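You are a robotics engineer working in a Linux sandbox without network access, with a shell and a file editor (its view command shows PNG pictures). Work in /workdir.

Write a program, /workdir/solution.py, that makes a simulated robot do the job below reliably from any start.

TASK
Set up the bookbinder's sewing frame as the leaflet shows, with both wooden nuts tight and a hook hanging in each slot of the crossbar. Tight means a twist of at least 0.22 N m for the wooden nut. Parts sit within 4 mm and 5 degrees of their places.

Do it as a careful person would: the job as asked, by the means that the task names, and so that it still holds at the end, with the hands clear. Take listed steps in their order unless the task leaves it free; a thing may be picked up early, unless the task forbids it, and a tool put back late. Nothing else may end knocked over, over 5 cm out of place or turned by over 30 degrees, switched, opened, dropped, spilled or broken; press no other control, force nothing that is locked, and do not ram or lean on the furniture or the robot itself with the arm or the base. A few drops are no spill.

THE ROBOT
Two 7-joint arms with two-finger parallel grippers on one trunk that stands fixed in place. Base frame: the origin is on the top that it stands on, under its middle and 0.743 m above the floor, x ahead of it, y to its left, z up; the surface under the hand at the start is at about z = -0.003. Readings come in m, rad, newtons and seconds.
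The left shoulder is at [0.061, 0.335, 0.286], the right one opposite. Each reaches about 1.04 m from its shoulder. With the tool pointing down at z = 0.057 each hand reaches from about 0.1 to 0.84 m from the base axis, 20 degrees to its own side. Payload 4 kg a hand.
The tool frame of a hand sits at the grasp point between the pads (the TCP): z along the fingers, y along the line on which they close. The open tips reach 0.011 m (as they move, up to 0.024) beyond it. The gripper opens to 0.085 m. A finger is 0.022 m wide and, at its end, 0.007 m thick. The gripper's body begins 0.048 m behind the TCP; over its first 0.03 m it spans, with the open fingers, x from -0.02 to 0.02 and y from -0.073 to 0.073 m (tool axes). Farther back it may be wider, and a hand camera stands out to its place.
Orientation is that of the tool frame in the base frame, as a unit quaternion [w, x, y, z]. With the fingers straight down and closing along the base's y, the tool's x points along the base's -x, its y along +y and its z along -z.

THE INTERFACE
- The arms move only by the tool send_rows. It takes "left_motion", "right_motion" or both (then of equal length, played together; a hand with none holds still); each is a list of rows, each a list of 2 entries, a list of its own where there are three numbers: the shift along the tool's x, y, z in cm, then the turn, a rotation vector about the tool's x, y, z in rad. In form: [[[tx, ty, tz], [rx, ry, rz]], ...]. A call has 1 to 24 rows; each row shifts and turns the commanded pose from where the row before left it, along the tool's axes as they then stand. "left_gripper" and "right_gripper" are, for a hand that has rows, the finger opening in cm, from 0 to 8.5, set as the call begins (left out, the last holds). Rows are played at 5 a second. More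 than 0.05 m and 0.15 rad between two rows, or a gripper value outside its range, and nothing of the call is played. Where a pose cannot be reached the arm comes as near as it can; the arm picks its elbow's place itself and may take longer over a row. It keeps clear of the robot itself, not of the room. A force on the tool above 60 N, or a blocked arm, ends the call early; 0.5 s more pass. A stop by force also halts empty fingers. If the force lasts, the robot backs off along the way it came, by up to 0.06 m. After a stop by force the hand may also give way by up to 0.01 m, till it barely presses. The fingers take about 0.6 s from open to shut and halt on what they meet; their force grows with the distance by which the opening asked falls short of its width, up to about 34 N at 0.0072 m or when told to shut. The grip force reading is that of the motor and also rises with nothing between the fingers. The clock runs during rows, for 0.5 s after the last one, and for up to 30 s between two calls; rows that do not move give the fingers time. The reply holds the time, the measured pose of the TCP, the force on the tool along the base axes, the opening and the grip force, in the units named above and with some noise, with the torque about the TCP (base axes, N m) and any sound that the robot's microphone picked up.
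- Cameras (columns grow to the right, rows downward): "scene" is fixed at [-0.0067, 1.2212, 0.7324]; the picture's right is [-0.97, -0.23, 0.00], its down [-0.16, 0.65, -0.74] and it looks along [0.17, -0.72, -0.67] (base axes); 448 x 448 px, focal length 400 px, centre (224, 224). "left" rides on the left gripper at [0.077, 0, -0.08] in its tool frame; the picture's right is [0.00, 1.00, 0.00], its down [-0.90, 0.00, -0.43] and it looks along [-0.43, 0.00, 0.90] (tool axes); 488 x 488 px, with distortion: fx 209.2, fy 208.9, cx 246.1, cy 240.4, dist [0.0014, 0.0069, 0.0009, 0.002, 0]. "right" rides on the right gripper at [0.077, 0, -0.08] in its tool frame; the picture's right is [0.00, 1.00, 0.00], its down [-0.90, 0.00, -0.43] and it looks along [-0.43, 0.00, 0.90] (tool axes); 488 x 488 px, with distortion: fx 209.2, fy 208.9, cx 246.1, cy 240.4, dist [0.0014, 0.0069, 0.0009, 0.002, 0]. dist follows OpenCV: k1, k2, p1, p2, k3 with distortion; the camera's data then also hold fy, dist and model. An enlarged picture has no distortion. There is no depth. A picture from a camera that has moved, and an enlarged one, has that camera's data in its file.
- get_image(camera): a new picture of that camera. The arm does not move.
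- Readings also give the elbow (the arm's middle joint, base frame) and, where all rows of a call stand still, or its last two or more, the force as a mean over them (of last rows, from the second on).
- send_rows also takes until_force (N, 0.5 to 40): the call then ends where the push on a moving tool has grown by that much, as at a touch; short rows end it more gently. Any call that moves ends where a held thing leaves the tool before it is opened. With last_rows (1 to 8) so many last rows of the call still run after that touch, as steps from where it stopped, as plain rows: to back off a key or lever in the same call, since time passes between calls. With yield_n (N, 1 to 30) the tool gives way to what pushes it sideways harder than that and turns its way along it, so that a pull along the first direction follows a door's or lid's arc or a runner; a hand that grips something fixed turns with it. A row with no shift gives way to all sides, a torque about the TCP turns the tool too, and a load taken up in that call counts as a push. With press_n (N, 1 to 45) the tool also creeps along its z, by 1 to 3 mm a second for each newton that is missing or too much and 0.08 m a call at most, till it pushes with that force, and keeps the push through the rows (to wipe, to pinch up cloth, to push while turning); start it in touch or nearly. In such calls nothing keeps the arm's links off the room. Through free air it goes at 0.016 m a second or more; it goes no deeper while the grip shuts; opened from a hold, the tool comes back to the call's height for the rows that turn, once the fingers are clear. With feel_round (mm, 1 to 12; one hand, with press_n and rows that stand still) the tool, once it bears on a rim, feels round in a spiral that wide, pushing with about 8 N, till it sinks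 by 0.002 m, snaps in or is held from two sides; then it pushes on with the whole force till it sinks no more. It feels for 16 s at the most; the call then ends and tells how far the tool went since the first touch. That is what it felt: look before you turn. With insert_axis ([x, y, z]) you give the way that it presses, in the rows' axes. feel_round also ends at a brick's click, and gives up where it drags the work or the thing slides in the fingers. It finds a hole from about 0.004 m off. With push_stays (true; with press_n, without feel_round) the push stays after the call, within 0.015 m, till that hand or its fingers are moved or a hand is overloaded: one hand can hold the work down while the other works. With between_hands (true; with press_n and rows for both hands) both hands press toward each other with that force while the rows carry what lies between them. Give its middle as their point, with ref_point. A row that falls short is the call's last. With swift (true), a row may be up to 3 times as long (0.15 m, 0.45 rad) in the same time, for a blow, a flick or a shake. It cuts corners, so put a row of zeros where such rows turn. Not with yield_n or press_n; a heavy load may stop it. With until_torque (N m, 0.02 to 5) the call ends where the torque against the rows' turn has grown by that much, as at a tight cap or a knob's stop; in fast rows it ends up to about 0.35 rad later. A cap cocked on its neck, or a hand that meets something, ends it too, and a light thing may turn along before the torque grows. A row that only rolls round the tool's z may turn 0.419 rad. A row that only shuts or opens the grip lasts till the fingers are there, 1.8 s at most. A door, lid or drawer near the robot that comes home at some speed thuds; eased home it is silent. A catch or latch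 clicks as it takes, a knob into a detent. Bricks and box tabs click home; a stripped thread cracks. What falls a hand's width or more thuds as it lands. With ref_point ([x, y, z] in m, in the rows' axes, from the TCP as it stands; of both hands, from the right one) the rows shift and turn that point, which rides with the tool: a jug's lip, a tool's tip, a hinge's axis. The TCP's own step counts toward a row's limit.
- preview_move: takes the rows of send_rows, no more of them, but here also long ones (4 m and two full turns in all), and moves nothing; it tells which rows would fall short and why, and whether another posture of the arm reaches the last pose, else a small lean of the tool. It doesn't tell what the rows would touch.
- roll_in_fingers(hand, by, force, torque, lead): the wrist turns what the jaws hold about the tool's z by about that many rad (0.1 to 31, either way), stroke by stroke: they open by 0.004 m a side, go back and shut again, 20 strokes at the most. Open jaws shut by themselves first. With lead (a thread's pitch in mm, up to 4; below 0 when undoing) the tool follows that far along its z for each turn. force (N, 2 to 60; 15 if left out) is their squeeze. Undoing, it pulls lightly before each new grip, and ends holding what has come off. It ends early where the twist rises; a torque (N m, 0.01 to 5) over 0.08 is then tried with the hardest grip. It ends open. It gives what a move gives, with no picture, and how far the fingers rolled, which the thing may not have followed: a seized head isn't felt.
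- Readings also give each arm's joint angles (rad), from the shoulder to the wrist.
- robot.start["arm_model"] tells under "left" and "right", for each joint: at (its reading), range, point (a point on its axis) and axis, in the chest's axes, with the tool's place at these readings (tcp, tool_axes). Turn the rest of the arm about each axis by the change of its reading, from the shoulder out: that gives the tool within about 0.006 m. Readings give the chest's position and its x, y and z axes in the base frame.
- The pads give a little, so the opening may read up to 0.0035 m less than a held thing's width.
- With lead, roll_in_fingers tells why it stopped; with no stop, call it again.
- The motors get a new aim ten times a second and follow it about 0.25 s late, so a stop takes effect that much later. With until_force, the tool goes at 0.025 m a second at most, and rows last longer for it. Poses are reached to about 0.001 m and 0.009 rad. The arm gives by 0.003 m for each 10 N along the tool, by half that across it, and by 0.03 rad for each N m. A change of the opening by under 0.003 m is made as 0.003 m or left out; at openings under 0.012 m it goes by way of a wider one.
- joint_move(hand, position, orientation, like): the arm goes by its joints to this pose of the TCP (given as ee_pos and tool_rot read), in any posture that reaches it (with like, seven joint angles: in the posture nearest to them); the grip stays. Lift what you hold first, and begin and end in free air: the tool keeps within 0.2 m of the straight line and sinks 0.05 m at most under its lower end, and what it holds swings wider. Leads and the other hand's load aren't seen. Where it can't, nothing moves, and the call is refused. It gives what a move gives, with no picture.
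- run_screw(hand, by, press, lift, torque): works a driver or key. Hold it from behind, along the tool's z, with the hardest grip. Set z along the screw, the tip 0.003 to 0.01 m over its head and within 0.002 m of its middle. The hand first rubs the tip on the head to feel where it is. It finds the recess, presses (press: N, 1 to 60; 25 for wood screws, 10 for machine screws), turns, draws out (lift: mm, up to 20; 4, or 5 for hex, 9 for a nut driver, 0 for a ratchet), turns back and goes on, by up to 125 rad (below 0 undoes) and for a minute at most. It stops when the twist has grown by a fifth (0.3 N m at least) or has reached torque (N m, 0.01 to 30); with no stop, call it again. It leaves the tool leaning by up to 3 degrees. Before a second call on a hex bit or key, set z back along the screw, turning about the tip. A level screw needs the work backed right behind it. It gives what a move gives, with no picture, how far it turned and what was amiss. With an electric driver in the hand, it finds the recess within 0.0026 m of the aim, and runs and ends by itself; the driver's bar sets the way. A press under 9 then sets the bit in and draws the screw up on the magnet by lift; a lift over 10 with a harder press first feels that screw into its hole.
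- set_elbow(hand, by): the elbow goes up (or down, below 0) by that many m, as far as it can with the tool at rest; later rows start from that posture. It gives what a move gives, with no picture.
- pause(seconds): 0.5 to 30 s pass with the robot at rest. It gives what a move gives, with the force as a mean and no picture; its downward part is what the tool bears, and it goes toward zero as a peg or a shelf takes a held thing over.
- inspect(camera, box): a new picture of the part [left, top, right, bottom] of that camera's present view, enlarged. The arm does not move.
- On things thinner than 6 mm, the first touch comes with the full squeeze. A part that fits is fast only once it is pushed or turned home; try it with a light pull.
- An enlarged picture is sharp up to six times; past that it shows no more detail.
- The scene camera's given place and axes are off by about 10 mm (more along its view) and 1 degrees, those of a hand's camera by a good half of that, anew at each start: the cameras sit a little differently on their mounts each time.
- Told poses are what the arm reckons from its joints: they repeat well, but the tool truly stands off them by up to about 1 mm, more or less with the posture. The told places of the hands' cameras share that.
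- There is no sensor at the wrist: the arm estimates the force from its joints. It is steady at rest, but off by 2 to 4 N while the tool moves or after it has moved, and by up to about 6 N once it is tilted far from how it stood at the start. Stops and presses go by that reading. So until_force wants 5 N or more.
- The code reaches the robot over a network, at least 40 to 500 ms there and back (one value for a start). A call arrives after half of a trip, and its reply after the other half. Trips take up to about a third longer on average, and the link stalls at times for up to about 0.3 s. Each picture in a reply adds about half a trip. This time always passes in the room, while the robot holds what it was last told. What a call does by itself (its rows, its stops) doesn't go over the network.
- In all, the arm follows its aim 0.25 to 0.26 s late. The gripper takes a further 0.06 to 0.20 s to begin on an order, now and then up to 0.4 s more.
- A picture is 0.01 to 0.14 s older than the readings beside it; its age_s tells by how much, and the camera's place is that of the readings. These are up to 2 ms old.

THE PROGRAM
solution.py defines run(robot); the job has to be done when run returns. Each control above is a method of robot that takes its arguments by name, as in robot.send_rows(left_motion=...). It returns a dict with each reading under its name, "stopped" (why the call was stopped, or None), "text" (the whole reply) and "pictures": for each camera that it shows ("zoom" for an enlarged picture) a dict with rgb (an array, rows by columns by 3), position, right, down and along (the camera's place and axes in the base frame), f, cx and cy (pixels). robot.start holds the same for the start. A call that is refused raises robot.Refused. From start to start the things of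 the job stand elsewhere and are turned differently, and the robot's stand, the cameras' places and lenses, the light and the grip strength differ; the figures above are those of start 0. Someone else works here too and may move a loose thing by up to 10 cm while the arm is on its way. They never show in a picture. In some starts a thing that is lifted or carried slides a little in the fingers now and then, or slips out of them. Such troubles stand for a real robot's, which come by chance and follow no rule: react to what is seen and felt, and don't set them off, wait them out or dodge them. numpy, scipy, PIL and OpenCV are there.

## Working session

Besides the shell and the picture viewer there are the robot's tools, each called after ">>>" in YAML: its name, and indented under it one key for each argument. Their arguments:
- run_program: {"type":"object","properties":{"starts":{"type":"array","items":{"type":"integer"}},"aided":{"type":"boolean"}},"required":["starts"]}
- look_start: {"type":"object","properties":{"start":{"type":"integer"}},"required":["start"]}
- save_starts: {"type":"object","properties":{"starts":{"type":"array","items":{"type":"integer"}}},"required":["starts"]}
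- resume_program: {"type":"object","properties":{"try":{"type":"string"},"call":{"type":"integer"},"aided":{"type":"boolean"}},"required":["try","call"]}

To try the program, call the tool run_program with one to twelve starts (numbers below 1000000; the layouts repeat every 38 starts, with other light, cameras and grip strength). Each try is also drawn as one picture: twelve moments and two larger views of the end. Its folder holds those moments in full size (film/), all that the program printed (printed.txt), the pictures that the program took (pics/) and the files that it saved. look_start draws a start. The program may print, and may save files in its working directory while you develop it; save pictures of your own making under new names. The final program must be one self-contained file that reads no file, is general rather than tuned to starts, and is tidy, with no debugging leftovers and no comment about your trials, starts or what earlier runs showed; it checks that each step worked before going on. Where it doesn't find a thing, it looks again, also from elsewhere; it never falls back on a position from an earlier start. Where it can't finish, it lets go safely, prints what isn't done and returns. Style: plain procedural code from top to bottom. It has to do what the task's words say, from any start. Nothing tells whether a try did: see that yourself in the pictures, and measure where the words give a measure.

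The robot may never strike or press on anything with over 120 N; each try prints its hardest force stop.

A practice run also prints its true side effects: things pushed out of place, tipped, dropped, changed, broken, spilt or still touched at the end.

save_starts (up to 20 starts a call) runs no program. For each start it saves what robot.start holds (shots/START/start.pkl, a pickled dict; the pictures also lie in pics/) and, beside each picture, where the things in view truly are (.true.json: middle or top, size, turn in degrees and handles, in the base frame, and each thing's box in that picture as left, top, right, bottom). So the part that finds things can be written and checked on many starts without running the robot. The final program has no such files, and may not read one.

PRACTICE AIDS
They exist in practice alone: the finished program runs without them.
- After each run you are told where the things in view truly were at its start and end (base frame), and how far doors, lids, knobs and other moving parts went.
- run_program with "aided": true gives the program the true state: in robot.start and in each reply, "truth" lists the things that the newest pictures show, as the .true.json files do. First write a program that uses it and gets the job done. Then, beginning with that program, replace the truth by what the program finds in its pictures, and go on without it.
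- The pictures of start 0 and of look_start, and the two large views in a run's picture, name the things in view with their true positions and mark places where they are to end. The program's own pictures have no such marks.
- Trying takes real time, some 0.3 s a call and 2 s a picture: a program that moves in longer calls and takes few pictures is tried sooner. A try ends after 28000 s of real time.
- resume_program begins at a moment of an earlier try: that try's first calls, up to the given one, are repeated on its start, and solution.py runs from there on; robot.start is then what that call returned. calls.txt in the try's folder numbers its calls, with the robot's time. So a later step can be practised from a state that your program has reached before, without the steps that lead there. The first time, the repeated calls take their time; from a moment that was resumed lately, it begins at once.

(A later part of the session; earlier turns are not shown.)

```bash
cd /workdir && cat src/e_plan.py src/c_parts.py
```

```text
# ---------------------------------------------------------------- planning a move

WIDTH = {"crossbar": 0.034, "nut": 0.04, "hook": 0.02}
THICKNESS = {"nut": 0.025, "hook": 0.015}  # from face to face
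ENTRY = {"upright": TENON, "crossbar": UPRIGHT_HEIGHT - SHOULDER_HEIGHT, "nut": 0.0155, "hook": 0.052}
PROUD = {"upright": 0.0, "crossbar": 0.0, "nut": 0.0115, "hook": 0.005}  # how far over its seat a part may be let go
SYMMETRY = {"upright": 4, "crossbar": 2, "nut": 32, "hook": 1}
# Where on its axis a lying part is gripped.
HELD_AT = {"upright": (0.135, 0.1, 0.06), "nut": (0.016,), "hook": (0.012,)}
# The best tilt of the hand at a seat, and the greatest at which its camera sees the part go in.
TILTS = {"upright": (-0.45, -0.1), "crossbar": (0.0, 0.8), "nut": (0.0, 0.93), "hook": (0.0, 0.2)}
KNOB_FLATS = (np.arange(16) + 0.5) * np.pi / 8
TURN_STEP = np.pi / 24
STRADDLE = 0.6  # the opening with which the finger tips ride on a part, as a share of its width


def tilt_of(tools):
    return np.arctan2(tools[..., 2, 0], -tools[..., 2, 2])


def grip_width(kind, pose):
    return job.scale * WIDTH.get(kind, 0.014 if stands(pose) else 0.024)


def tool_over(place, width, yaw, tilt):
    """The tool pose that holds something of this width with the finger tips just clear of the place under it."""
    height = 0.003 + PAD * np.cos(tilt) + 0.011 * np.abs(np.sin(tilt))
    return shift(*place.T) @ shift(z=height) @ downward(yaw, tilt) @ shift(z=PAD - tip_length(width))


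def holds_on(kind, pose):
    """Where a part can be gripped: places on its x and z axes, how far the tips may go below that, and their yaw."""
    if kind == "crossbar":
        return grid([0, -0.03, 0.03, -0.06, 0.06], [0], [0], [0, np.pi])
    if lies(pose):
        by_the_faces = grid([0], [MIDDLE[kind]], [0], [] if kind == "upright" else [-np.pi / 2, np.pi / 2])
        return np.vstack([grid([0], HELD_AT[kind], [RADIUS[kind]], [0, np.pi]), by_the_faces])
    lowest = SHOULDER_HEIGHT if kind == "upright" else 0 if stands(pose) else 2 * MIDDLE[kind]
    return grid([0], [lowest], [0], KNOB_FLATS if kind == "hook" else np.arange(16) * np.pi / 8)


def grasps(kind, pose):
    """Tool poses that take a part as it rests, and a cost for each."""
    options = [[*hold, tilt] for hold in holds_on(kind, pose) for tilt in np.arange(-6, 7) * 0.15]
    x, z, below, yaws, tilts = np.transpose(options)
    places = apply(pose, np.c_[x, 0 * x, z] * job.scale) - np.outer(below * job.scale, [0, 0, 1])
    tools = tool_over(places, grip_width(kind, pose), heading(pose[:3, 2 * lies(pose)]) + yaws, tilts)
    costs = 30 * np.hypot(x, z - z[0])
    if lies(pose):
        costs += 2 * np.sin(yaws) ** 2
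    elif kind == "hook":  # its bow shows best at an angle
        costs += 4 * np.cos(yaws) ** 8 + np.sin(yaws) ** 8
    body = cKDTree(apply(pose, BALLS[kind][:, :3] * job.scale))
    room = body.query(apply(tools, HAND_BALLS[:, :3]))[0] - HAND_BALLS[:, 3]
    return tools, np.where(room.min(1) > 0.015, costs, np.inf)


def drawn_back(tools, kind, pose, by=HOVER):
    """Grasps drawn back from a part: straight up from a standing upright or a hanging hook, else along the fingers."""
    return shift(z=by) @ tools if kind in ("upright", "hook") and stands(pose) else tools @ shift(z=-by)


def reach_cost(hand, hovers, tools, width, part):
    """What it costs to go from hovers to these tool poses with the fingers open."""
    joints = posture(hand, np.stack([hovers, tools]))
    cost = crowding(hand, joints, width + SPARE, 0.04, skip=[part], both_arms=False).sum(0)
    return np.where(np.abs(joints[0] - joints[1]).max(-1) < 1.0, cost, np.inf)


def place_cost(hand, tools, width, part, seat, ease=0.0):
    """What it costs to come down to these tool poses with a part; ease widens the limits that a plan has to keep."""
    cost, tilts = np.full(tools.shape[:-2], np.inf), tilt_of(tools)
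    best, most = TILTS[part.kind] if stands(seat.pose) else (0.0, 0.93)
    fair = (tilts > -0.93 - ease) & (tilts < most + ease) & (np.abs(tools[..., 2, 1]) < 0.11 + ease)
    hovers = shift(z=HOVER + seat.entry - 0.1 * ease) @ tools[fair]
    cost[fair] = reach_cost(hand, hovers, tools[fair], width, part) + 3 * np.abs(tilts[fair] - best)
    return cost


def carrying_costs(part, seat):
    """The cost of taking a held part to each of a seat's goals."""
    return place_cost(hand_with(part), goals_of(seat) @ inv(part.in_hand), part.width, part, seat, ease=0.2)


def plan_move(part, pose, seat):
    """The cheapest way to take a part from pose to a seat: its cost, the hand and the grasp."""
    picks, costs = grasps(part.kind, pose)
    width, options = grip_width(part.kind, pose), []
    for tried in part.tried:
        costs = costs + 2 * np.exp(-norm(picks - tried, axis=(1, 2)) ** 2)
    for hand in SIDE:
        hovers = drawn_back(picks, part.kind, pose)
        effort = 0.1 * np.minimum(norm(posture(hand, hovers) - joints_now(hand), axis=-1), 3)
        total = costs + effort + reach_cost(hand, hovers, picks, width, part)
        fair = np.isfinite(total)
        holds = inv(pose) @ picks[fair]
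        total[fair] += place_cost(hand, goals_of(seat)[:, None] @ holds, width, part, seat).min(0)
        if part.kind == "hook" and stands(pose):  # which way its bow opens shows only once it is lifted
            other_way = goals_of(seat)[0] @ turn("z", np.pi) @ holds
            total[fair] += np.minimum(place_cost(hand, other_way, width, part, seat), 50)
        options.append((total.min(), hand, picks[total.argmin()]))
    return min(options, key=lambda option: option[0])


def goals_of(seat):
    """The poses in which a part fills this seat."""
    return (np.eye(4) if seat.base is None else seat.base.pose) @ seat.pose @ turns(seat.symmetry)


def new_seat(kind, base, pose):
    """A place for a part, relative to the part that it is built on; without one, a spare place on the table."""
    if base is None:
        return SimpleNamespace(kind=kind, base=None, pose=pose, symmetry=32 if lies(pose) else 1, entry=0.01,
                               proud=0.01)
    return SimpleNamespace(kind=kind, base=base, pose=pose, symmetry=SYMMETRY[kind], entry=ENTRY[kind] * job.scale,
                           proud=PROUD[kind] * job.scale)


def seat_for(part, seat):
    """A fallen hook is gripped from the side; it is hung either way round, and turned afterwards."""
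    return SimpleNamespace(**{**vars(seat), "symmetry": 2}) if part.kind == "hook" and part.fallen else seat


def plan_for(part, seat):
    """The cost of taking a part to a seat, from where it rests or as it is held."""
    return carrying_costs(part, seat).min() if hand_with(part) else plan_move(part, part.pose, seat)[0]


def spare_seats(part):
    """Free places on the table where the part can be set down."""
    random, rests = job.random, [shift()] * (part.kind != "hook")
    if part.kind != "crossbar":
        rests.append(sized(shift(-MIDDLE[part.kind], 0, RADIUS[part.kind]) @ LYING @ turn("z", np.pi / 2)))
    spots = shift(*random.choice(job.ground.data, 3000).T, job.table) @ turn("z", random.uniform(0, 2 * np.pi, 3000))
    poses = spots @ random.choice(rests, 3000)
    centres = apply(poses, BALLS[part.kind][:, :3] * job.scale)[..., :2]
    things = np.vstack([TRUNK_BALLS] + [part_balls(other) for other in job.parts if other is not part])
    free = ((cKDTree(np.vstack([things[:, :2], job.obstacles.data[:, :2]])).query(centres)[0].min(1) > 0.06)
            & (job.ground.query(centres[:, :, None] + circle(0.05, 6))[0].max((1, 2)) < 0.015))
    return [new_seat(part.kind, None, pose) for pose in poses[free][:120]]


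def spare_seat(part, seat):
    """A place on the table where the part can be set down to be gripped in a way that reaches the seat, if any."""
    spares = spare_seats(part)
    costs = [plan_for(part, spare) + min(plan_move(part, spare.pose, seat)[0], 100)
             + 4 * norm((spare.pose - part.pose)[:2, 3]) for spare in spares]
    return spares[np.argmin(costs)] if np.isfinite(min(costs, default=np.inf)) else None


def plan_drag(part):
    """The cheapest way to drag a part to where it can be gripped: its cost, the hand, its pose on top and the shift."""
    picks, width, balls = grasps(part.kind, part.pose)[0], grip_width(part.kind, part.pose), part_balls(part)
    tools, options = shift(z=0.022) @ picks, []
    for direction in turn("z", heading(part.pose[:3, 2 * lies(part.pose)])) @ turns(16):
        ways = shift(*np.outer(direction[:3, 0], 0.02 * np.arange(10)))
        places = apply(ways, balls[:, :3])
        level = (floor_under(places) == floor_under(places[0])).all(1)
        scraping = np.where(level, 500 * np.maximum(balls[:, 3] - job.obstacles.query(places)[0], 0).max(1), np.inf)
        on_top, beside = ways[:, None] @ tools, ways[:, None] @ picks
        for hand in SIDE:
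            dragging = reach_cost(hand, on_top @ shift(z=-HOVER), on_top, STRADDLE * width - SPARE, part)
            gripping = reach_cost(hand, beside @ shift(z=-HOVER), beside, width, part).min(1)
            costs = np.maximum.accumulate(dragging + scraping[:, None]) + (gripping + 0.2 * np.arange(10))[:, None]
            costs[:2] = np.inf
            far, k = np.unravel_index(costs.argmin(), costs.shape)
            options.append((costs.min(), hand, tools[k], ways[far]))
    return min(options, key=lambda option: option[0])


def plan_turning(part):
    """The hand and the tool poses, TURN_STEP apart, of a long and free clockwise stroke from flat to flat of a part."""
    width, options = grip_width(part.kind, part.pose), []
    height = goals_of(part.seat)[0, 2, 3] + 0.3 * MIDDLE[part.kind]  # the tips sweep over the crossbar
    place = np.r_[part.pose[:2, 3], height]
    yaws = heading(part.pose[:3, 0]) + KNOB_FLATS[0] - TURN_STEP * np.arange(92)
    for hand in SIDE:
        for tilt in np.arange(-4, 5) * 0.15:
            tools = tool_over(place, width, yaws, tilt + 0 * yaws)
            jumps = np.abs(np.diff(posture(hand, tools), axis=0)).max(-1) > 0.4
            costs = np.where(jumps, np.inf, reach_cost(hand, shift(z=HOVER) @ tools[:-1], tools[:-1], width, part))
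            for count in (40, 31, 25, 16, 7):
                worst = np.lib.stride_tricks.sliding_window_view(costs, count)[::3].max(1)
                options.append((worst.min() + 10 * abs(tilt) + 60 / count, hand, tools[3 * worst.argmin():][:count]))
    cost, hand, stroke = min(options, key=lambda option: option[0])
    if np.isinf(cost):
        raise Trouble(f"no hand can turn the {part.kind}")
    return hand, stroke


# ---------------------------------------------------------------- the parts' shapes, at their nominal size

def line(start, end, radius=0.0):
    """Edge points (position, direction, radius); with a radius, the edge is one flank of a rod."""
    start, way = np.array(start, float), np.subtract(end, start)
    count = int(np.clip(norm(way) / 0.003, 3, 8) + norm(way) / 0.02)
    spots = start + way * np.linspace(0.12, 0.88, count)[:, None]
    return np.c_[spots, np.tile([*unit(way), radius], (count, 1))]


def rod(radius, bottom, top):
    return np.vstack([line((0, 0, bottom), (0, 0, top), side * radius) for side in (1, -1)])


def ring(radius, z, x=0.0, count=24):
    axes = turn("z", np.arange(count) * 2 * np.pi / count)
    return np.c_[radius * axes[:, :3, 0] + [x, 0, z], axes[:, :3, 1], np.zeros(count)]


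def oblong(half_x, half_y, z, x=0.0, y=0.0):
    corners = [(x + i * half_x, y + j * half_y, z) for i, j in ((1, 1), (-1, 1), (-1, -1), (1, -1))]
    return np.vstack([line(corners[k - 1], corners[k]) for k in range(4)])


POST_X, SLOT_X = (-0.135, 0.135), (-0.063, 0.0, 0.063)
PITCH = 0.002
BED_HEIGHT, TENON, SHOULDER_HEIGHT, UPRIGHT_HEIGHT, BAR_HEIGHT, STAND_HEIGHT = 0.034, 0.026, 0.177, 0.213, 0.02, 0.075
BED_MIDDLE, BED_HALF = np.array([[0, -0.049, -BED_HEIGHT / 2], [0.17, 0.095, BED_HEIGHT / 2]])

# Origins: the middle of the bed's slot, on its top; the underside of a hook's knob; else the middle of the underside.
EDGES = {
    "bed": np.vstack([oblong(0.1695, 0.0945, -0.0015, y=-0.049), oblong(0.104, 0.0037, -0.001)]
                     + [oblong(0.0102, 0.0102, -0.0012, x) for x in POST_X]),
    "upright": np.vstack([rod(0.012, 0.04, 0.164), rod(0.007, 0.178, 0.2), ring(0.017, TENON), ring(0.017, 0.034),
                          ring(0.016, 0.17), ring(0.016, SHOULDER_HEIGHT), ring(0.007, SHOULDER_HEIGHT, count=12),
                          ring(0.004, UPRIGHT_HEIGHT, count=12)]),
    "tenon": np.vstack([oblong(0.0101, 0.0101, 0.001)]
                       + [line((x, y, 0), (x, y, 0.02)) for x, y in grid([-0.0101, 0.0101], [-0.0101, 0.0101])]),
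    "crossbar": np.vstack([oblong(0.16, 0.0169, BAR_HEIGHT - 0.0015)] + [ring(0.0076, BAR_HEIGHT, x) for x in POST_X]
                          + [oblong(0.0118, 0.0028, BAR_HEIGHT - 0.0012, x) for x in SLOT_X]
                          + [line((x, y, z), (x + 0.04, y, z))
                             for x, y, z in grid([-0.16, 0.12], [-0.0169, 0.0169], [BAR_HEIGHT - 0.0015])]),
    "chamfers": np.vstack([oblong(0.0132, 0.0042, BAR_HEIGHT, x) for x in SLOT_X]),
    "nut": np.vstack([ring(0.0072, 0), ring(0.0198, 0.0008), rod(0.0198, 0, 0.018), ring(0.0198, 0.0172),
                      ring(0.018, 0.0185), ring(0.0156, 0.0222)]),
    "hook": np.vstack([ring(0.009, 0), ring(0.008, 0.015), rod(0.0095, 0, 0.014)]),
    "rail": np.vstack([line((-0.035, y, -0.0005), (0.035, y, -0.0005)) for y in (-0.0158, 0.0158)]),
    "shank": rod(0.0016, -0.031, 0),
}
# The middle line of a hook's wire, from the shank round the bow, which opens toward -x.
WIRE = np.vstack([[0, 0, -0.02], [0, 0, -0.0326],
                  0.00745 * turn("y", np.linspace(-0.85, 3.38, 12))[:, :3, 0] + [0, 0, -0.0434]])
WIRE_THICKNESS = 0.0032
RAIL = grid(np.linspace(-0.03, 0.03, 7), [-0.01, 0, 0.01], [-0.008])  # the stand's rail under a hook
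# Solid pieces on a part's z axis: bottom, top, half length, half width (0 for a round piece).
SOLIDS = {
    "bed": [],
    "upright": [(0.001, TENON, 0.0101, 0.0101), (TENON, 0.034, 0.017, 0), (0.034, 0.17, 0.012, 0),
                (0.17, SHOULDER_HEIGHT, 0.016, 0), (SHOULDER_HEIGHT, 0.21, 0.007, 0), (0.21, UPRIGHT_HEIGHT, 0.004, 0)],
    "crossbar": [(0, BAR_HEIGHT - 0.0015, 0.16, 0.017)],
    "nut": [(0, 0.0175, 0.0198, 0), (0.0175, 0.0222, 0.0156, 0)],
    "hook": [(0, 0.0135, 0.009, 0), (0.0135, 0.015, 0.008, 0)],
}
BALLS = {
    "bed": np.zeros((0, 4)),
    "upright": np.array([[0, 0, z, 0.016] for z in np.linspace(0.016, 0.176, 9)] + [[0, 0, 0.204, 0.009]]),
    "crossbar": np.array([[x, 0, 0.005, 0.018] for x in np.linspace(-0.145, 0.145, 15)]),
    "nut": np.array([[0, 0, 0.01, 0.02]]),
    "hook": np.array([[0, 0, z, 0.011] for z in (0.007, -0.018, -0.042)]),
}
MIDDLE = {"upright": 0.106, "crossbar": 0.01, "nut": 0.011, "hook": 0.007}  # of a part's bulk, on its z axis
RADIUS = {"upright": 0.0165, "nut": 0.0198, "hook": 0.0095}


def sized(pose):
    """A pose that is given at the nominal size, at the size of this kit."""
    return pose * [1, 1, 1, 0] + shift(*np.moveaxis(pose[..., :3, 3] * job.scale, -1, 0)) * [0, 0, 0, 1]


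def stands(pose):
    return pose[..., 2, 2] > 0.7


def lies(pose):
    return abs(pose[2, 2]) <= 0.7


def new_part(kind, pose):
    return SimpleNamespace(kind=kind, pose=pose, in_hand=None, width=None, seat=None, done=False, fallen=False,
                           tried=[], setbacks=0)


def middle_of(part):
    return (part.pose @ shift(z=MIDDLE[part.kind] * job.scale))[:3, 3]


def part_balls(part):
    return moved(part.pose, BALLS[part.kind] * job.scale)


def hides(kind, pose, eye, points, slack):
    """Which of points a part, grown by slack, hides from eye."""
    start = apply(inv(pose), points) / job.scale
    way = apply(inv(pose), eye[None]) / job.scale - start + 1e-9
    hidden = np.zeros(len(points), bool)
    for bottom, top, length, width in SOLIDS[kind]:
        box = np.array([[-length, -(width or length), bottom], [length, width or length, top]]) + [[-slack], [slack]]
        shares = (box[:, None] - start) / way
        enter, leave = np.maximum(shares.min(0).max(-1), 0), np.minimum(shares.max(0).min(-1), 1)
        closest = np.clip(-(start * way)[:, :2].sum(1) / (way[:, :2] ** 2).sum(1), enter, leave)
        off_axis = norm((start + way * closest[:, None])[:, :2], axis=1)
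        hidden |= (enter < leave) & ((width > 0) | (off_axis < length + slack))
    return hidden


# ---------------------------------------------------------------- measuring a part

OFFSETS = np.linspace(-2, 2, 65)
SLOPE = cv2.getGaussianKernel(13, 2)[:, 0] * np.arange(-6, 7) / 0.8
FAINT = 0.01  # the squared step in log colour at which an edge counts half
STIFFNESS = 0.02
STARTS = 100


def outline(picture, pose, edges):
    """Where edges lie as seen from a picture: points, their directions, the ways across them and a pixel's size."""
    centres = apply(pose, edges[:, :3] * job.scale)
    along = edges[:, 3:6] @ np.swapaxes(pose[..., :3, :3], -1, -2)
    sight = centres - picture.pose[:3, 3]
    across = unit(np.cross(along, sight))
    pixel = np.abs(sight @ picture.pose[:3, 2])[..., None] / picture.focal[0]
    return centres + across * edges[:, 6:] * job.scale, along, across, pixel


def in_sight(picture, part, points):
    pixels, in_gap = project(picture, points), np.abs(apply(inv(picture.tool), points)[:, 1]) < picture.opening / 2
    free = np.where(in_gap, sample(picture.past_palm, pixels), sample(picture.free, pixels)) > 0
    for other in job.parts:
        if other is not part and not (part.seat and other is part.seat.base):
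            pose = picture.tool @ other.in_hand if other is job.held[picture.hand] else other.pose
            free &= ~hides(other.kind, pose, picture.pose[:3, 3], points, 0.001)
    return free & ~hides(part.kind, part.pose, picture.pose[:3, 3], points, -0.0003)


def edge_profiles(part, pictures, edges, reach, axes):
    """The contrast along a line across each edge point, and how far each motion of the part moves the point on it."""
    strengths, rates = [np.zeros((0, len(OFFSETS)))], [np.zeros((0, 8))]
    for picture in pictures:
        seen = in_sight(picture, part, outline(picture, part.pose, edges)[0])
        points, along, across, pixel = outline(picture, part.pose, edges[seen])
        width = np.maximum(reach, 2.5 * pixel)
        patch = (points[:, None, None] + (across * width)[:, None, None] * OFFSETS[:, None, None]
                 + (along * np.maximum(pixel, 0.0003))[:, None, None] * np.arange(-2, 3)[:, None])
        profiles = log_colours(picture, project(picture, patch)).mean(2)
        strengths.append((correlate1d(profiles, SLOPE, axis=1, mode="nearest") ** 2).sum(-1))
        arms = points - part.pose[:3, 3]
        rates.append(np.c_[across @ axes[:3, :3], np.cross(points - axes[:3, 3], across) @ axes[:3, :3],
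                           np.cross(arms, across) @ part.pose[:3, 2], (arms * across).sum(1)] / width)
    return np.vstack(strengths), np.vstack(rates)


def fit(part, pictures, leeway, reaches, names, axes=None):
    """Moves a part until its edges lie on those in the pictures; returns the share of them that is there.

    leeway holds how far it may be off: three shifts and three turns along axes (by default the base frame's, set
    at the part), a turn about its own axis, and its size. The edges with these names are sought within each of
    reaches in turn.
    """
    axes = shift(*part.pose[:3, 3]) if axes is None else axes
    edges, random, travelled = np.vstack([EDGES[name] for name in names]), np.random.default_rng(0), np.zeros(8)
    for reach in reaches:
        strength, rate = edge_profiles(part, pictures, edges, reach, axes)
        if len(rate) < 12:
            return 0.0
        rate, stiffness = rate * leeway, STIFFNESS * len(rate)
        crests = strength / (strength + FAINT) * (strength == maximum_filter1d(strength, 3))
        steps = random.normal(size=(STARTS, 8)) * np.linspace(0, 1.5 * reach / reaches[0], STARTS)[:, None]
        for blur in np.geomspace(0.35, 0.12, 8):
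            bell = np.exp(-0.5 * ((OFFSETS[:, None] - OFFSETS) / blur) ** 2)
            cells = np.arange(len(rate)), np.clip(np.round(16 * steps @ rate.T + 32), 0, 64).astype(int)
            weights, pulls = (crests @ bell)[cells], (crests * OFFSETS @ bell)[cells]
            normal = np.tensordot(weights, rate[:, :, None] * rate[:, None], 1) + np.eye(8) * stiffness * blur**2
            steps = np.linalg.solve(normal, (pulls @ rate - travelled * stiffness * blur**2)[..., None])[..., 0]
        step = steps[(weights.sum(1) - stiffness / 2 * ((travelled + steps) ** 2).sum(1)).argmax()]
        travelled += step
        part.pose = axes @ motion(step * leeway) @ inv(axes) @ part.pose @ turn("z", step[6] * leeway[6])
        job.scale *= 1 + step[7] * leeway[7]
    near = np.abs(OFFSETS - (rate @ step)[:, None]) < 0.3
    return ((strength * near).max(1) > 0.4 * (strength.max(1) + 0.002)).sum() / max(len(rate), 60)
```

```bash
cd /workdir && cat dev/wrap.py; ls runs/051_start209 | head -30; cat runs/051_start209/printed.txt | tail -30; cat runs/051_start208/printed.txt | tail -30
```

```text
"""Development wrapper: runs dev/main.py, logs against the truth and saves what the fits saw."""
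import sys,pickle,time,traceback,copy,os
import numpy as np
np.set_printoptions(precision=1,suppress=True,linewidth=200,legacy='1.25')
NAME={'bed':'sewing frame bed','upright':'frame upright','crossbar':'crossbar','nut':'wooden nut','hook':'tape hook'}
CENTRE={'bed':(0,-.049,-.017),'upright':(0,0,.1065),'crossbar':(0,0,.01),'nut':(0,0,.0125),'hook':(0,0,-.0193)}
STRIP=False
DROP={}
SEATDROP={}
ASIDE=0.
def go(robot,M,max_trouble=99,body=None):
    j=M.job; log=open('log.txt','w'); truth={'now':[],'all':[]}; recs=[]; t0=time.time()
    def L(*a): print('%6.1f'%j.reading.get('time',0),*a,file=log,flush=True)
    class Spy:
        start=robot.start; Refused=robot.Refused
        def __getattr__(s,name):
            f=getattr(robot,name)
            def g(**kw):
                if 'until_torque' in kw and max(j.reading[h+'_finger_force'] for h in M.SIDE)>41 and STRIP: kw['until_torque']=3
                try: r=f(**kw)
                except robot.Refused as e:
                    h=kw.get('hand'); L('REFUSED',name,e,h and j.reading[h+'_joint angles'],np.round(kw.get('like',0),2).tolist()); raise
                if r.get('truth'):
                    truth['last']=r['truth']
                    for k,q in enumerate(M.parts_of('nut')):
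                        near=[t for n in('wooden nut','frame upright') for t in r['truth'] if q.seat and t['name']==n and np.hypot(*(q.pose[:2,3]-t['centre'][:2]))<.01]
                        if len(near)==2 and truth.get(k)!=near[0]['yaw']: truth[k]=near[0]['yaw']; L('NUT',k,int(near[0]['yaw']),int(near[1]['yaw']),near[0]['centre'][2])
                if r.get('truth') and r.get('pictures'):
                    truth['now']=list(r['truth'])+(truth['now'] if name=='inspect' else [])
                    for t in r['truth']:
                        if not any(t['name']==u['name'] and np.allclose(t['centre'],u['centre'],atol=.003) for u in truth['all']): truth['all'].append(t)
                if name in('send_rows','joint_move','roll_in_fingers'):
                    h=kw.get('hand') or ('left' if 'left_motion' in kw else 'right')
                    extra=[l[:170] for l in r['text'].split('\n') if l and not l.startswith(('left_','right_','chest','time','left joints','right joints','stopped'))]
                    opts={k:v for k,v in kw.items() if k not in(h+'_motion','hand','position','orientation','like')}
                    if r['stopped'] or extra or opts: print('%6.1f'%r['time'],'  ',name[:5],h[0],opts,'p',r[h+'_ee_pos'],'F',r[h+'_force'],'M',r[h+'_moment'],'w',r[h+'_grip_width'],(r['stopped'] or '').replace('the force on the tool changed by as much as was asked','force')[:200],extra or '',file=log,flush=True)
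                return r
            return g
    np_=M.new_picture
    def new_picture(hand,data):
        p=np_(hand,data); p.data=dict(data,rgb=np.asarray(data['rgb'],np.uint8)); p.reading={k:v for k,v in j.reading.items() if k not in('pictures','text','truth')}; return p
    M.new_picture=new_picture
    def err(part):
        c=M.apply(part.pose,np.array([CENTRE[part.kind]])*j.scale)[0]; ts=[t for t in truth['now'] if t['name']==NAME[part.kind]] or [t for t in truth['all'] if t['name']==NAME[part.kind]]
        if not ts: return 'at %s'%(c*1000)
        t=min(ts,key=lambda t:np.linalg.norm(c-t['centre'])); sym={'upright':90,'nut':1,'hook':360 if part.pose[2,3]>.15 else 180}.get(part.kind,180); yaw=np.degrees(np.arctan2(part.pose[1,0],part.pose[0,0]))
        return 'at %s err %s yaw %.1f tilt %.1f/%s'%((c*1000).round(),(c-t['centre'])*1000,(yaw-t['yaw']+sym/2)%sym-sym/2,np.degrees(np.arccos(np.clip(part.pose[2,2],-1,1))),t['tilt'])
    def record(tag,part,before,pictures,support):
        L(tag,part.kind,'sup %.2f'%support,'moved',(part.pose-before)[:3,3]*1000,err(part))
        recs.append(1); pickle.dump([dict(tag=tag,kind=part.kind,before=before,after=part.pose,support=support,pictures=[(p.hand,p.data,p.reading) for p in pictures],truth=truth['now'],scale=j.scale,table=j.table,mount=dict(j.mount),others=[(q.kind,q.pose) for q in j.parts if q is not part],held={h:(q.kind,q.in_hand,q.pose) for h,q in j.held.items() if q and q is not part})],open('fits%03d.pkl'%len(recs),'wb'))
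    me=M.measure
    def measure(part,poses,pictures,*a,**k):
        b=poses[0]; s=me(part,poses,pictures,*a,**k); record({'measure_held':'held','measure_base':'base'}.get(sys._getframe(1).f_code.co_name,'rest'),part,b,pictures,s); return s
    M.measure=measure
    ts=M.take_stock; su=M.suspects; surveys=[]
    def snapshot():
        snap=dict(raw=[(p.hand,p.data,p.reading) for p in j.pictures],depths=[p.depth for p in j.pictures],votes=list(j.votes),cloud=j.cloud,mount=dict(j.mount),known_free=j.known_free,reading=j.pictures[-1].reading if j.pictures else None,truth=list(truth['all']),scale=j.scale,table=j.table,parts=[(q.kind,q.pose) for q in j.parts])
        pickle.dump(snap,open('survey%s.pkl'%(len(surveys) or ''),'wb')); surveys.append(1); truth['now']=[]
    def take_stock():
        snapshot(); ts(); L('stock scale %.4f table %.1f'%(j.scale,j.table*1000),'bed',err(j.bed))
        for p in j.parts: L('  found',p.kind,err(p))
    def suspects(kind):
        snapshot(); r=su(kind)
        for p,poses in [e for e in r if M.is_wanted(e[0])][:3]: L('  suspect',len(surveys)-1,kind,len(poses),err(p))
        return r
    M.take_stock=take_stock; M.suspects=suspects
    sv=M.survey
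    def survey(*a): truth['all'].clear(); sv(*a)
    M.survey=survey; states=[]
    def state():
        pickle.dump({k:v for k,v in vars(j).items() if k not in('robot','pictures','first_pictures','reading')}|dict(reading={k:v for k,v in j.reading.items() if k!='pictures'}),open('state%d.pkl'%len(states),'wb')); states.append(1); return len(states)-1
    def traced(name,show=lambda r:''):
        f=getattr(M,name)
        def g(*a,**k):
            name in('lower','let_nut_go','plan_turning','greatest_twist') or L('>',name,*[x if isinstance(x,str) else getattr(x,'kind','') for x in a])
            try: r=f(*a,**k)
            except M.Trouble as e: L('!!',name,e,'state',state()); raise
            if show(r): L('<',name,show(r))
            return r
        setattr(M,name,g)
    for n in('survey','put_down','tighten','seek','set_aside','spare_seat','look_at','set_true','reach_for','drag_out'): traced(n)
    M.FINISH.update(nut=M.tighten,hook=M.set_true); mb=M.measure_bow
    def measure_bow(part,pictures):
        b=part.pose; mb(part,pictures)
        if part.seat and pictures: record('side',part,b,pictures,1)
    M.measure_bow=measure_bow
    traced('pick_up',lambda h:'%s tilt %.0f'%(h,np.degrees(M.tilt_of(j.aim[h])))); traced('lower',lambda r:'short %.1f'%(r*1000))
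    traced('plan_turning',lambda r:'%s tilt %.0f n %d'%(r[0],np.degrees(M.tilt_of(r[1][0])),len(r[1])))
    traced('plan_drag',lambda r:'%.1f %s tilt %.0f way %s'%(r[0],r[1],np.degrees(M.tilt_of(r[2])),r[3][:2,3]*1000))
    traced('let_nut_go',lambda r:'%.2f'%r); traced('greatest_twist',lambda r:'%.2f'%r)
    sw=M.swing; rnd=np.random.default_rng(int(1e4*robot.start['left_ee_pos'][0])+len(DROP))
    def swing(hand,*a):
        sw(hand,*a); p=j.held[hand]
        if p and DROP.get(p.kind,0)>0 and rnd.random()<.4:
            DROP[p.kind]-=1; L('TEST DROP',p.kind,p.pose[:3,3]*1000); j.robot.send_rows(**{hand+'_motion':[M.STILL],hand+'_gripper':8.5}); M.set_grip(hand,0)
    M.swing=swing
    lo=M.lower
    def lower(hand,seat,goal):
        p=j.held[hand]
        if seat.base and SEATDROP.get(p.kind,0)>0:
            SEATDROP[p.kind]-=1; M.slide(hand,M.shift(*rnd.uniform(-ASIDE,ASIDE,2),seat.entry+rnd.uniform(.02,.05))@goal@np.linalg.inv(p.in_hand),.015)
            L('TEST DROP',p.kind,p.pose[:3,3]*1000); j.robot.send_rows(**{hand+'_motion':[M.STILL],hand+'_gripper':8.5}); M.lose(p); raise M.Trouble('test drop of the '+p.kind)
        return lo(hand,seat,goal)
    M.lower=lower
    bo=M.back_off; count=[]
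    def back_off(*a):
        count.append(1)
        if len(count)>max_trouble: raise KeyboardInterrupt
        return bo(*a)
    M.back_off=back_off
    try: body(Spy(),L,truth,recs,record) if body else M.run(Spy())
    except KeyboardInterrupt: print('stopped by the wrapper')
    except Exception: traceback.print_exc(file=log); print(traceback.format_exc()[-400:])
    if truth['now']: import fin; L('FINAL',fin.report(truth['now']))
    state(); L('end; real %.0f s, cpu %.0f s, %d MB'%(time.time()-t0,time.process_time(),__import__('resource').getrusage(0).ru_maxrss/1024))
calls.txt
film
film.png
fits001.pkl
fits002.pkl
fits003.pkl
fits004.pkl
fits005.pkl
fits006.pkl
fits007.pkl
fits008.pkl
fits009.pkl
fits010.pkl
fits011.pkl
fits012.pkl
fits013.pkl
fits014.pkl
fits015.pkl
fits016.pkl
fits017.pkl
fits018.pkl
fits019.pkl
fits020.pkl
fits021.pkl
fits022.pkl
fits023.pkl
fits024.pkl
fits025.pkl
fits026.pkl
fits027.pkl
Trouble: the nut is not between the fingers
Trouble: the nut is not where it was
Trouble: one hook is not to be seen
Trouble: the hook is not where it was put
Trouble: the hook is not where it was put
Trouble: one hook is not to be seen
Trouble: the hook is not where it was
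Trouble: one hook is not to be seen
Trouble: one hook is not to be seen
Trouble: one hook is not to be seen
Trouble: one hook is not to be seen
stopped by the wrapper
```

```bash
cd /workdir && cat src/d_find.py
```

```text
# ---------------------------------------------------------------- finding a part

def overhead(points):
    """Log colours relative to the table at a level 2-D array of points, blended from the pictures above them."""
    ground = np.c_[job.ground.data, np.full(job.ground.n, job.table)]
    total, weights = np.zeros(points.shape), 1e-9
    for picture in job.pictures:
        pixels = project(picture, ground[norm(ground[:, :2] - picture.pose[:2, 3], axis=1) < 0.45])
        table = log_colours(picture, pixels)[sample(picture.free, pixels) > 0]
        if len(table):
            pixels = project(picture, points)
            weight = (sample(picture.free, pixels) * unit(picture.pose[:3, 3] - points)[..., 2] ** 12)[..., None]
            total, weights = total + (log_colours(picture, pixels) - np.median(table, 0)) * weight, weights + weight
    return (total / weights).astype(np.float32)


def new_chart(height):
    """The table from above: its colours at this height, how high things rise, and where it is bare."""
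    corner = job.ground.mins
    points = plane(*(np.arange(low, high, CELL) for low, high in zip(corner, job.ground.maxes)), job.table + height)
    colours, relief = overhead(points), np.full(points.shape[:2], -1, np.float32)
    cells = np.clip((job.cloud[:, :2] - corner) / CELL, 0, np.array(relief.shape) - 1).astype(int)
    np.maximum.at(relief, tuple(cells.T), job.cloud[:, 2] - job.table)
    bare = ((job.ground.query(points[..., :2], distance_upper_bound=0.012)[0] < 1)
            & (np.ptp(cv2.blur(colours, (5, 5)), axis=-1) < 0.2) & (np.abs(colours[..., 1]) < 0.5))
    return SimpleNamespace(corner=corner, colours=colours, relief=cv2.dilate(relief, np.ones((13, 13))),
                           bare=np.float32(bare))


def look_up(chart, image, spots, places):
    """What an image of the chart shows at places that are given relative to level poses."""
    points = apply(spots, np.pad(places * job.scale, ((0, 0), (0, 1))))[..., :2]
    return sample(image, np.float32((points - chart.corner) / CELL)[..., ::-1])


def circle(radius, count):
    return radius * turn("z", np.arange(count) * 2 * np.pi / count)[:, :2, 0]


# Weights of red, green and blue; places seen from above that are dark in that mix; places that are light.
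MARKS = {
    "bed": ([0.4, 0.4, 0.2], grid([-0.135, -0.085, -0.04, 0, 0.04, 0.085, 0.135], [0]),
            np.vstack([grid([-0.135, -0.08, 0, 0.08, 0.135], [-0.02, 0.02]),
                       grid([-0.156, -0.115, 0.115, 0.156], [0])])),
    "crossbar": ([0.4, 0.4, 0.2], grid(POST_X + SLOT_X, [0]),
                 np.vstack([grid(SLOT_X, [-0.01, 0.01]), grid([-0.1, -0.032, 0.032, 0.1], [0])])),
    "nut": ([-0.6, 1.4, 0], np.vstack([[0, 0], circle(0.013, 8)]), circle(0.031, 16)),
    "hook": ([-0.5, -0.5, 1], np.vstack([[0, 0], circle(0.005, 4)]), circle(0.018, 10)),
}
BESIDE = grid([-0.035, 0, 0.035], [-0.035, 0.035])


def marked_spots(chart, kind):
    """Level poses on the table, scored by how well the part's dark and light marks show there."""
    mix, dark, light = MARKS[kind]
    image = chart.colours @ np.float32(mix)
    smooth = cv2.GaussianBlur(image, (0, 0), 5 if kind == "nut" else 2.5)
    pits = np.argwhere((smooth == cv2.erode(smooth, np.ones((5, 5)))) & (smooth < cv2.blur(image, (31, 31)) - 0.06))
    seeds = shift(*(chart.corner + CELL * (pits[:, None] + grid([-1, 0, 1], [-1, 0, 1])).reshape(-1, 2)).T, job.table)
    variants = turns(1 if kind in ("nut", "hook") else 520) @ shift(-dark[0, 0] * job.scale)
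    scores = [np.sort(look_up(chart, image, seeds @ variant, light), 1)[:, 1:len(light) // 2].mean(1)
              - look_up(chart, image, seeds @ variant, dark).max(1) for variant in variants]
    return seeds @ variants[np.argmax(scores, 0)], np.max(scores, 0)


def places_as_high(chart, low, high):
    cells = 2 * np.argwhere((chart.relief[::2, ::2] > low) & (chart.relief[::2, ::2] < high))
    return shift(*(chart.corner + CELL * cells).T, job.table)


def standing_spots(chart, kind):
    """Level poses on the table, scored for a standing upright: clear edges on both flanks of a plain body."""
    spots = places_as_high(chart, 0.03, 0.4)
    edges = np.array([[0, 0, z, 0, 0, 1, 0] for z in np.linspace(0.05, 0.155, 6)])
    total, count = np.zeros(len(spots)), np.zeros(len(spots))
    for picture in job.pictures:
        seen = (sample(picture.free, project(picture, apply(spots, edges[[0, -1], :3]))) > 0).all(1)
        centres, _, across, pixel = outline(picture, spots[seen], edges)
        offsets = 0.012 * job.scale * np.array([-1, -1, -0.3, 0.3, 1, 1]) + pixel * [-1.3, 1.3, 0, 0, -1.3, 1.3]
        colours = log_colours(picture, project(picture, centres[:, :, None] + across[:, :, None] * offsets[..., None]))
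        left, right = (np.sort(norm(colours[:, :, k] - colours[:, :, k + 1], axis=-1), 1)[:, 1:4].mean(1)
                       for k in (0, 4))
        mottle = norm(np.diff(colours[:, :, 2:4].mean(2), 2, axis=1), axis=-1).mean(1)
        total[seen] += np.sqrt(np.minimum(left, 0.3) * np.minimum(right, 0.3)) - 0.5 * mottle
        count += seen
    return spots, 3 * total / (count + 2)


def lying_spots(chart, kind):
    """Level poses on the table, scored for a lying upright: one hue along its body, and others all round it."""
    spots, variants, scores = places_as_high(chart, 0.018, 0.075), turns(72), []
    hues = cv2.GaussianBlur(chart.colours - 0.85 * chart.colours.mean(-1, keepdims=True), (0, 0), 1)
    body = grid([-0.055, -0.03, 0, 0.03, 0.055, 0.092], [0])
    around = np.vstack([grid([-0.045, 0, 0.045], [-0.019, 0.019]), grid([0.1], [-0.014, 0.014]),
                        grid([-0.115, 0.128], [0])])
    for variant in variants:
        own, others = (look_up(chart, hues, spots @ variant, places) for places in (body, around))
        hue = own.mean(1, keepdims=True)
        scores.append(np.sort(norm(others - hue, axis=-1), 1)[:, :3].mean(1) - 1.5 * norm(own - hue, axis=-1).mean(1))
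    return spots @ variants[np.argmax(scores, 0)], 3 * np.max(scores, 0)


def turns(count, span=2 * np.pi):
    return turn("z", np.arange(count) * span / count)


def new_rest(search, pose, top, tries=turns(1), edges=()):
    """A way to rest: how to search, the pose over a spot, the height, what the spot leaves open, more edges."""
    return SimpleNamespace(search=search, pose=pose, top=top, tries=tries, edges=edges)


LYING = turn("y", np.pi / 2)
RESTS = {
    "bed": [new_rest(marked_spots, shift(z=BED_HEIGHT), BED_HEIGHT, turns(2))],
    "crossbar": [new_rest(marked_spots, shift(), BAR_HEIGHT)],
    "upright": [new_rest(standing_spots, shift(), UPRIGHT_HEIGHT),
                new_rest(lying_spots, shift(-0.1, 0, RADIUS["upright"]) @ LYING, 0.02,
                         np.vstack([turns(2) @ shift(x) for x in (-0.016, -0.004, 0.008)]))],
    "nut": [new_rest(marked_spots, shift(), 0.022)],
    "hook": [new_rest(marked_spots, shift(z=STAND_HEIGHT), STAND_HEIGHT + 0.013, turns(8, np.pi), ["rail"]),
             new_rest(marked_spots, shift(-MIDDLE["hook"], 0, RADIUS["hook"]) @ LYING, 0.012, turns(16), ["shank"])],
}
COUNT = {"crossbar": 1, "upright": 2, "nut": 2, "hook": 3}
SPINE = {"crossbar": grid(np.linspace(-0.145, 0.145, 15), [0], [0]),
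         "upright": grid([0], [0], np.linspace(-0.09, 0.094, 10))}


def peaks(poses, scores, count):
    chosen = []
    while len(chosen) < count and scores.max(initial=0) > 0:
        chosen.append((poses[scores.argmax()], scores.max()))
        scores = np.where(norm(poses[:, :2, 3] - chosen[-1][0][:2, 3], axis=1) < 0.025, 0, scores)
    return chosen


def best_fit(part, poses, *how):
    """Fits a part from each of these poses, keeps the best fit and returns its support."""
    results = []
    for part.pose in poses:
        results.append((fit(part, *how), part.pose))
    support, part.pose = max(results, key=lambda result: result[0])
    return support


def views_of(pose):
    """The map's nearest pictures that show this place."""
    pictures = [p for p in job.pictures if sample(p.free, project(p, pose[None, :3, 3]))[0]]
    return sorted(pictures, key=lambda picture: norm(picture.pose[:2, 3] - pose[:2, 3]))[:8]


def candidates(kind, count, rests):
    """What may be parts of this kind in the map's pictures, with a merit for each; best first."""
    found = []
    for rest in rests:
        chart = new_chart(rest.top * job.scale if rest.top < 0.1 else 0)
        spots, scores = rest.search(chart, kind)
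        rise = look_up(chart, chart.relief, spots, np.zeros((1, 2)))[:, 0]
        likely = 1 + (np.abs(rise - rest.top * job.scale) < 0.025 + 0.12 * rest.top)
        if job.bed:
            likely = likely * np.interp(norm((spots - job.bed.pose)[:, :2, 3], axis=1), [0.7, 1.1], [1, 0.2])
        if kind in ("nut", "upright"):
            likely = likely * (0.25 + 0.75 * look_up(chart, chart.bare, spots, BESIDE).mean(1))
        for spot, score in peaks(spots, scores * likely / 2, count):
            part = new_part(kind, spot @ sized(rest.pose))
            support = best_fit(part, spot @ sized(rest.tries @ rest.pose), views_of(part.pose),
                               [0.005, 0.005, 0.002, 0, 0, 0.1, 0, 0], (0.01, 0.006, 0.003), (kind, *rest.edges))
            found.append((support + min(score, 0.4), part))
    return sorted(found, key=lambda entry: -entry[0])


def apart_from(balls, others):
    return balls[cKDTree(others).query(balls)[0] > 0.006]


def change_in(picture, old):
    """How much each pixel differs from an old picture taken at the same place, from 0 to 1.

    Where known parts have gone from, or have come to, doesn't count.
    """
    known = np.vstack([TRUNK_BALLS, *map(part_balls, job.parts)])
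    bare = np.float32(np.dstack([clear_of(old, apart_from(job.first_places, known), 0.012)] * 3))
    around = cv2.GaussianBlur(log_colours(old) * bare, (0, 0), 8) / (cv2.GaussianBlur(bare, (0, 0), 8) + 1e-9)
    background = np.where(bare, log_colours(old), around)
    points = apply(picture.pose, 0.5 * sight_lines(picture))
    pixels = np.float32(np.indices(picture.free.shape).T) + project(old, points) - project(picture, points)
    difference = cv2.GaussianBlur(log_colours(picture) - sample(background, pixels), (0, 0), 1)
    change = norm(difference - 0.7 * difference.mean(-1, keepdims=True) - 0.3 * np.median(difference), axis=-1)
    counts = picture.free * sample(old.free, pixels) * clear_of(picture, apart_from(known, job.first_places), 0.008)
    return (0.6 + 0.4 * bare[..., 0]) * counts * change / (change + 0.3)


def beyond_bed(points):
    """How far points lie outside the bed, along each of its axes."""
    return np.abs(apply(inv(job.bed.pose), points) - BED_MIDDLE * job.scale) - BED_HALF * job.scale


def floor_under(points):
    """The height of the bed or else the table under each point."""
    return np.where(beyond_bed(points)[..., :2].max(-1) < 0, job.bed.pose[2, 3], job.table)


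def changed_places(kind, count):
    """The poses of a part that best account for what has changed since the first map, each with a score."""
    centres, radius = SPINE.get(kind, np.zeros((1, 3))) * job.scale, BALLS[kind][0, 3] * job.scale
    random, changes = np.random.default_rng(0), []
    for picture in job.pictures:
        for old in job.first_pictures:
            if old is not picture and norm(old.pose - picture.pose) < 0.04:
                near, far = (cv2.GaussianBlur(change_in(picture, old), (0, 0), gain * radius) for gain in (200, 600))
                changes.append((picture, np.sqrt(np.maximum(near - 0.7 * far, 0)) * picture.free))

    def change_at(points):
        pixels = [project(picture, points) for picture, _ in changes]
        return (sum(sample(change, at) for (_, change), at in zip(changes, pixels))
                / sum((sample(picture.free, at) for (picture, _), at in zip(changes, pixels)), 1.0))

    def poses_at(states):
        x, y, z, yaw, tilt = states.T
        poses = shift(x, y) @ turn("z", yaw) @ turn("y", tilt * (kind in SPINE))
        places = apply(poses, centres)
        return shift(z=(floor_under(places) - places[..., 2]).max(1) + 0.8 * radius + np.abs(z)) @ poses

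    if len(changes) < 2:
        return []
    xs, ys = (np.arange(low, high, 0.008) for low, high in zip(job.ground.mins, job.ground.maxes))
    seeds = grid(xs, ys, [0, 0.03, 0.06])
    scores = change_at(seeds + np.outer(floor_under(seeds) + 0.01, [0, 0, 1]))
    seeds = seeds[np.argsort(-scores)[:2000]]
    states = np.c_[seeds, random.uniform(0, 2 * np.pi, len(seeds)), random.choice([0, np.pi / 2], len(seeds))]
    scores = np.full(len(states), -1.0)
    for spread in np.geomspace(1, 0.1, 60):
        nudges = spread * random.normal(size=states.shape) * (random.random(states.shape) < 0.4)
        guesses = states + nudges * [0.02, 0.02, 0.02, 0.5, 0.2]
        merits = change_at(apply(poses_at(guesses), centres)).mean(1) - np.abs(guesses[:, 2])
        states, scores = np.where((merits > scores)[:, None], guesses, states), np.maximum(merits, scores)
    middles = peaks(poses_at(states), scores, count)
    return [(middle @ shift(z=-MIDDLE[kind] * job.scale), score) for middle, score in middles]


def relocate(base, pose):
    """Gives a part a new pose; what is built on it goes along."""
    for part in job.parts:
        if part.seat and part.seat.base is base:
            relocate(part, pose @ inv(base.pose) @ part.pose)
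    base.pose = pose


def find_bed():
    """Finds the bed, and with it the size of the kit and the height of the table."""
    found = []
    for size in (0.93, 0.975, 1.025, 1.07):
        job.scale = size
        for _, bed in candidates("bed", 2, RESTS["bed"]):
            job.scale = size
            support = fit(bed, views_of(bed.pose), [0.005, 0.005, 0.005, 0, 0, 0.03, 0, 0.03],
                          (0.008, 0.004, 0.003), ["bed"])
            found.append((support, job.scale, bed))
    support, job.scale, bed = max(found, key=lambda entry: entry[0], default=(0, 1.0, None))
    if support < 0.8:
        raise Trouble("the bed is not to be seen")
    job.bed, job.table = job.bed or bed, bed.pose[2, 3] - BED_HEIGHT * job.scale
    relocate(job.bed, bed.pose)
    rebuild_map()


def parts_of(kind):
    return [part for part in job.parts if part.kind == kind]


def open_seats():
    """The empty seats of the leaflet's next step."""
    bar = next(iter(parts_of("crossbar")), None)
    steps = [("upright", job.bed, shift(POST_X, 0, -TENON)),
             ("crossbar", job.bed, shift([0], 0, SHOULDER_HEIGHT - TENON)),
             ("nut", bar, shift(POST_X, 0, BAR_HEIGHT)),
             ("hook", bar, shift(SLOT_X, 0, BAR_HEIGHT))]
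    for kind, base, poses in steps:
        taken = [part.seat.pose for part in parts_of(kind) if part.seat]
        empty = [pose for pose in sized(poses) if all(norm(pose - other) > 0.02 for other in taken)]
        if empty:
            return [new_seat(kind, base, pose) for pose in empty]
    return []


def seat_at(part):
    """The open seat that a loose part lies in or on, if any."""
    return next((seat for seat in open_seats()
                 if seat.kind == part.kind and norm((goals_of(seat)[0] - part.pose)[:3, 3]) < 0.04), None)


def fills(part, seat):
    offset = inv(goals_of(seat)[0]) @ part.pose
    play = [0.014 if part.kind == "hook" else 0.004, 0.004, seat.proud + 0.003]
    return offset[2, 2] > 0.999 and (np.abs(offset[:3, 3]) < play).all()


def is_wanted(part):
    """Tells whether a part of this kind is missing, and this one is at an open seat or clear of all that is known."""
    known = cKDTree(np.vstack([TRUNK_BALLS, *map(part_balls, job.parts)])[:, :3])
    clear = np.quantile(known.query(part_balls(part)[:, :3])[0], 0.15) > 0.018
    return len(parts_of(part.kind)) < COUNT[part.kind] and bool(clear or seat_at(part))


def add_part(part):
    """From now on the part is an obstacle by its own shape, no longer by the map. It may have fallen into its seat."""
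    part.fallen, seat = not stands(part.pose), seat_at(part)
    if seat and fills(part, seat):
        part.seat, part.done = seat, part.kind not in FINISH
    job.parts.append(part)
    job.erased.append(part_balls(part)[:, :3])
    if job.pictures is job.first_pictures:
        job.first_places = np.vstack([job.first_places, part_balls(part)])
    rebuild_map()


def take_stock():
    """Notes the parts that plainly show in the first map."""
    for kind, count in COUNT.items():
        for merit, part in candidates(kind, count + 5, RESTS[kind][:1]):
            if merit > 0.75 and is_wanted(part):
                add_part(part)


def tumbles(kind, pose):
    """The poses in which a part may have come to rest about here."""
    middle = shift(z=MIDDLE[kind] * job.scale)
    if kind == "crossbar":
        x, y, yaw = grid(np.linspace(-0.03, 0.03, 5), [-0.012, 0, 0.012], [-0.06, 0.06]).T
        return pose @ shift(x, y) @ turn("z", yaw)
    if kind == "upright":
        ends, slides = grid([0] if stands(pose) else [0, np.pi], np.linspace(-0.024, 0.024, 5)).T
        return pose @ middle @ turn("y", ends) @ shift(z=slides) @ inv(middle)
    attitudes = [turns(count) @ turn("y", tilt) for tilt, count in ((0, 1), (0.8, 12), (1.5, 20), (2.3, 8), (np.pi, 1))]
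    return shift(*(pose @ middle)[:3, 3]) @ np.vstack(attitudes) @ inv(middle)


def landings(seat):
    """The poses in which a part may have come to rest in a seat, on it or on the crossbar beside it."""
    goal = goals_of(seat)[0]
    if seat.kind in SPINE:
        heights, tilts = grid(np.linspace(0, seat.entry, 5), np.linspace(-0.12, 0.12, 5)).T
        return goal @ shift(z=heights) @ turn("y", tilts)
    return np.vstack([tumbles(seat.kind, goal @ shift(0.015 * k, 0, seat.proud * (k == 0))) for k in range(-2, 3)])


def unlikeliness(part):
    """Counts against a suspect that its place was looked at before, or is far from where a part was lost."""
    away = 0 if job.lost_at is None else max(norm(middle_of(part)[:2] - job.lost_at) - 0.2, 0)
    return 0.5 * away + 0.3 * sum(norm(part.pose[:3, 3] - spot) < 0.02 for spot in job.doubts)


def suspects(kind):
    """What may be a missing part, each with the poses that it may have; likeliest first."""
    changes = changed_places(kind, 4)
    found = [(0.4 + 2 * score, new_part(kind, pose), tumbles(kind, pose)) for pose, score in changes]
    found += [(1.3, new_part(kind, goals_of(seat)[0]), landings(seat)) for seat in open_seats()
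              if seat.kind == kind and job.lost_at is not None and norm(goals_of(seat)[0, :2, 3] - job.lost_at) < 0.1]
    for merit, part in candidates(kind, 12, RESTS[kind]):
        merit += max([score for pose, score in changes if norm((pose - part.pose)[:3, 3]) < 0.03], default=0)
        poses = part.pose[None] if stands(part.pose) and kind != "nut" else tumbles(kind, part.pose)
        found.append((merit, part, poses))
    return [entry[1:] for entry in sorted(found, key=lambda entry: unlikeliness(entry[1]) - entry[0])]
```

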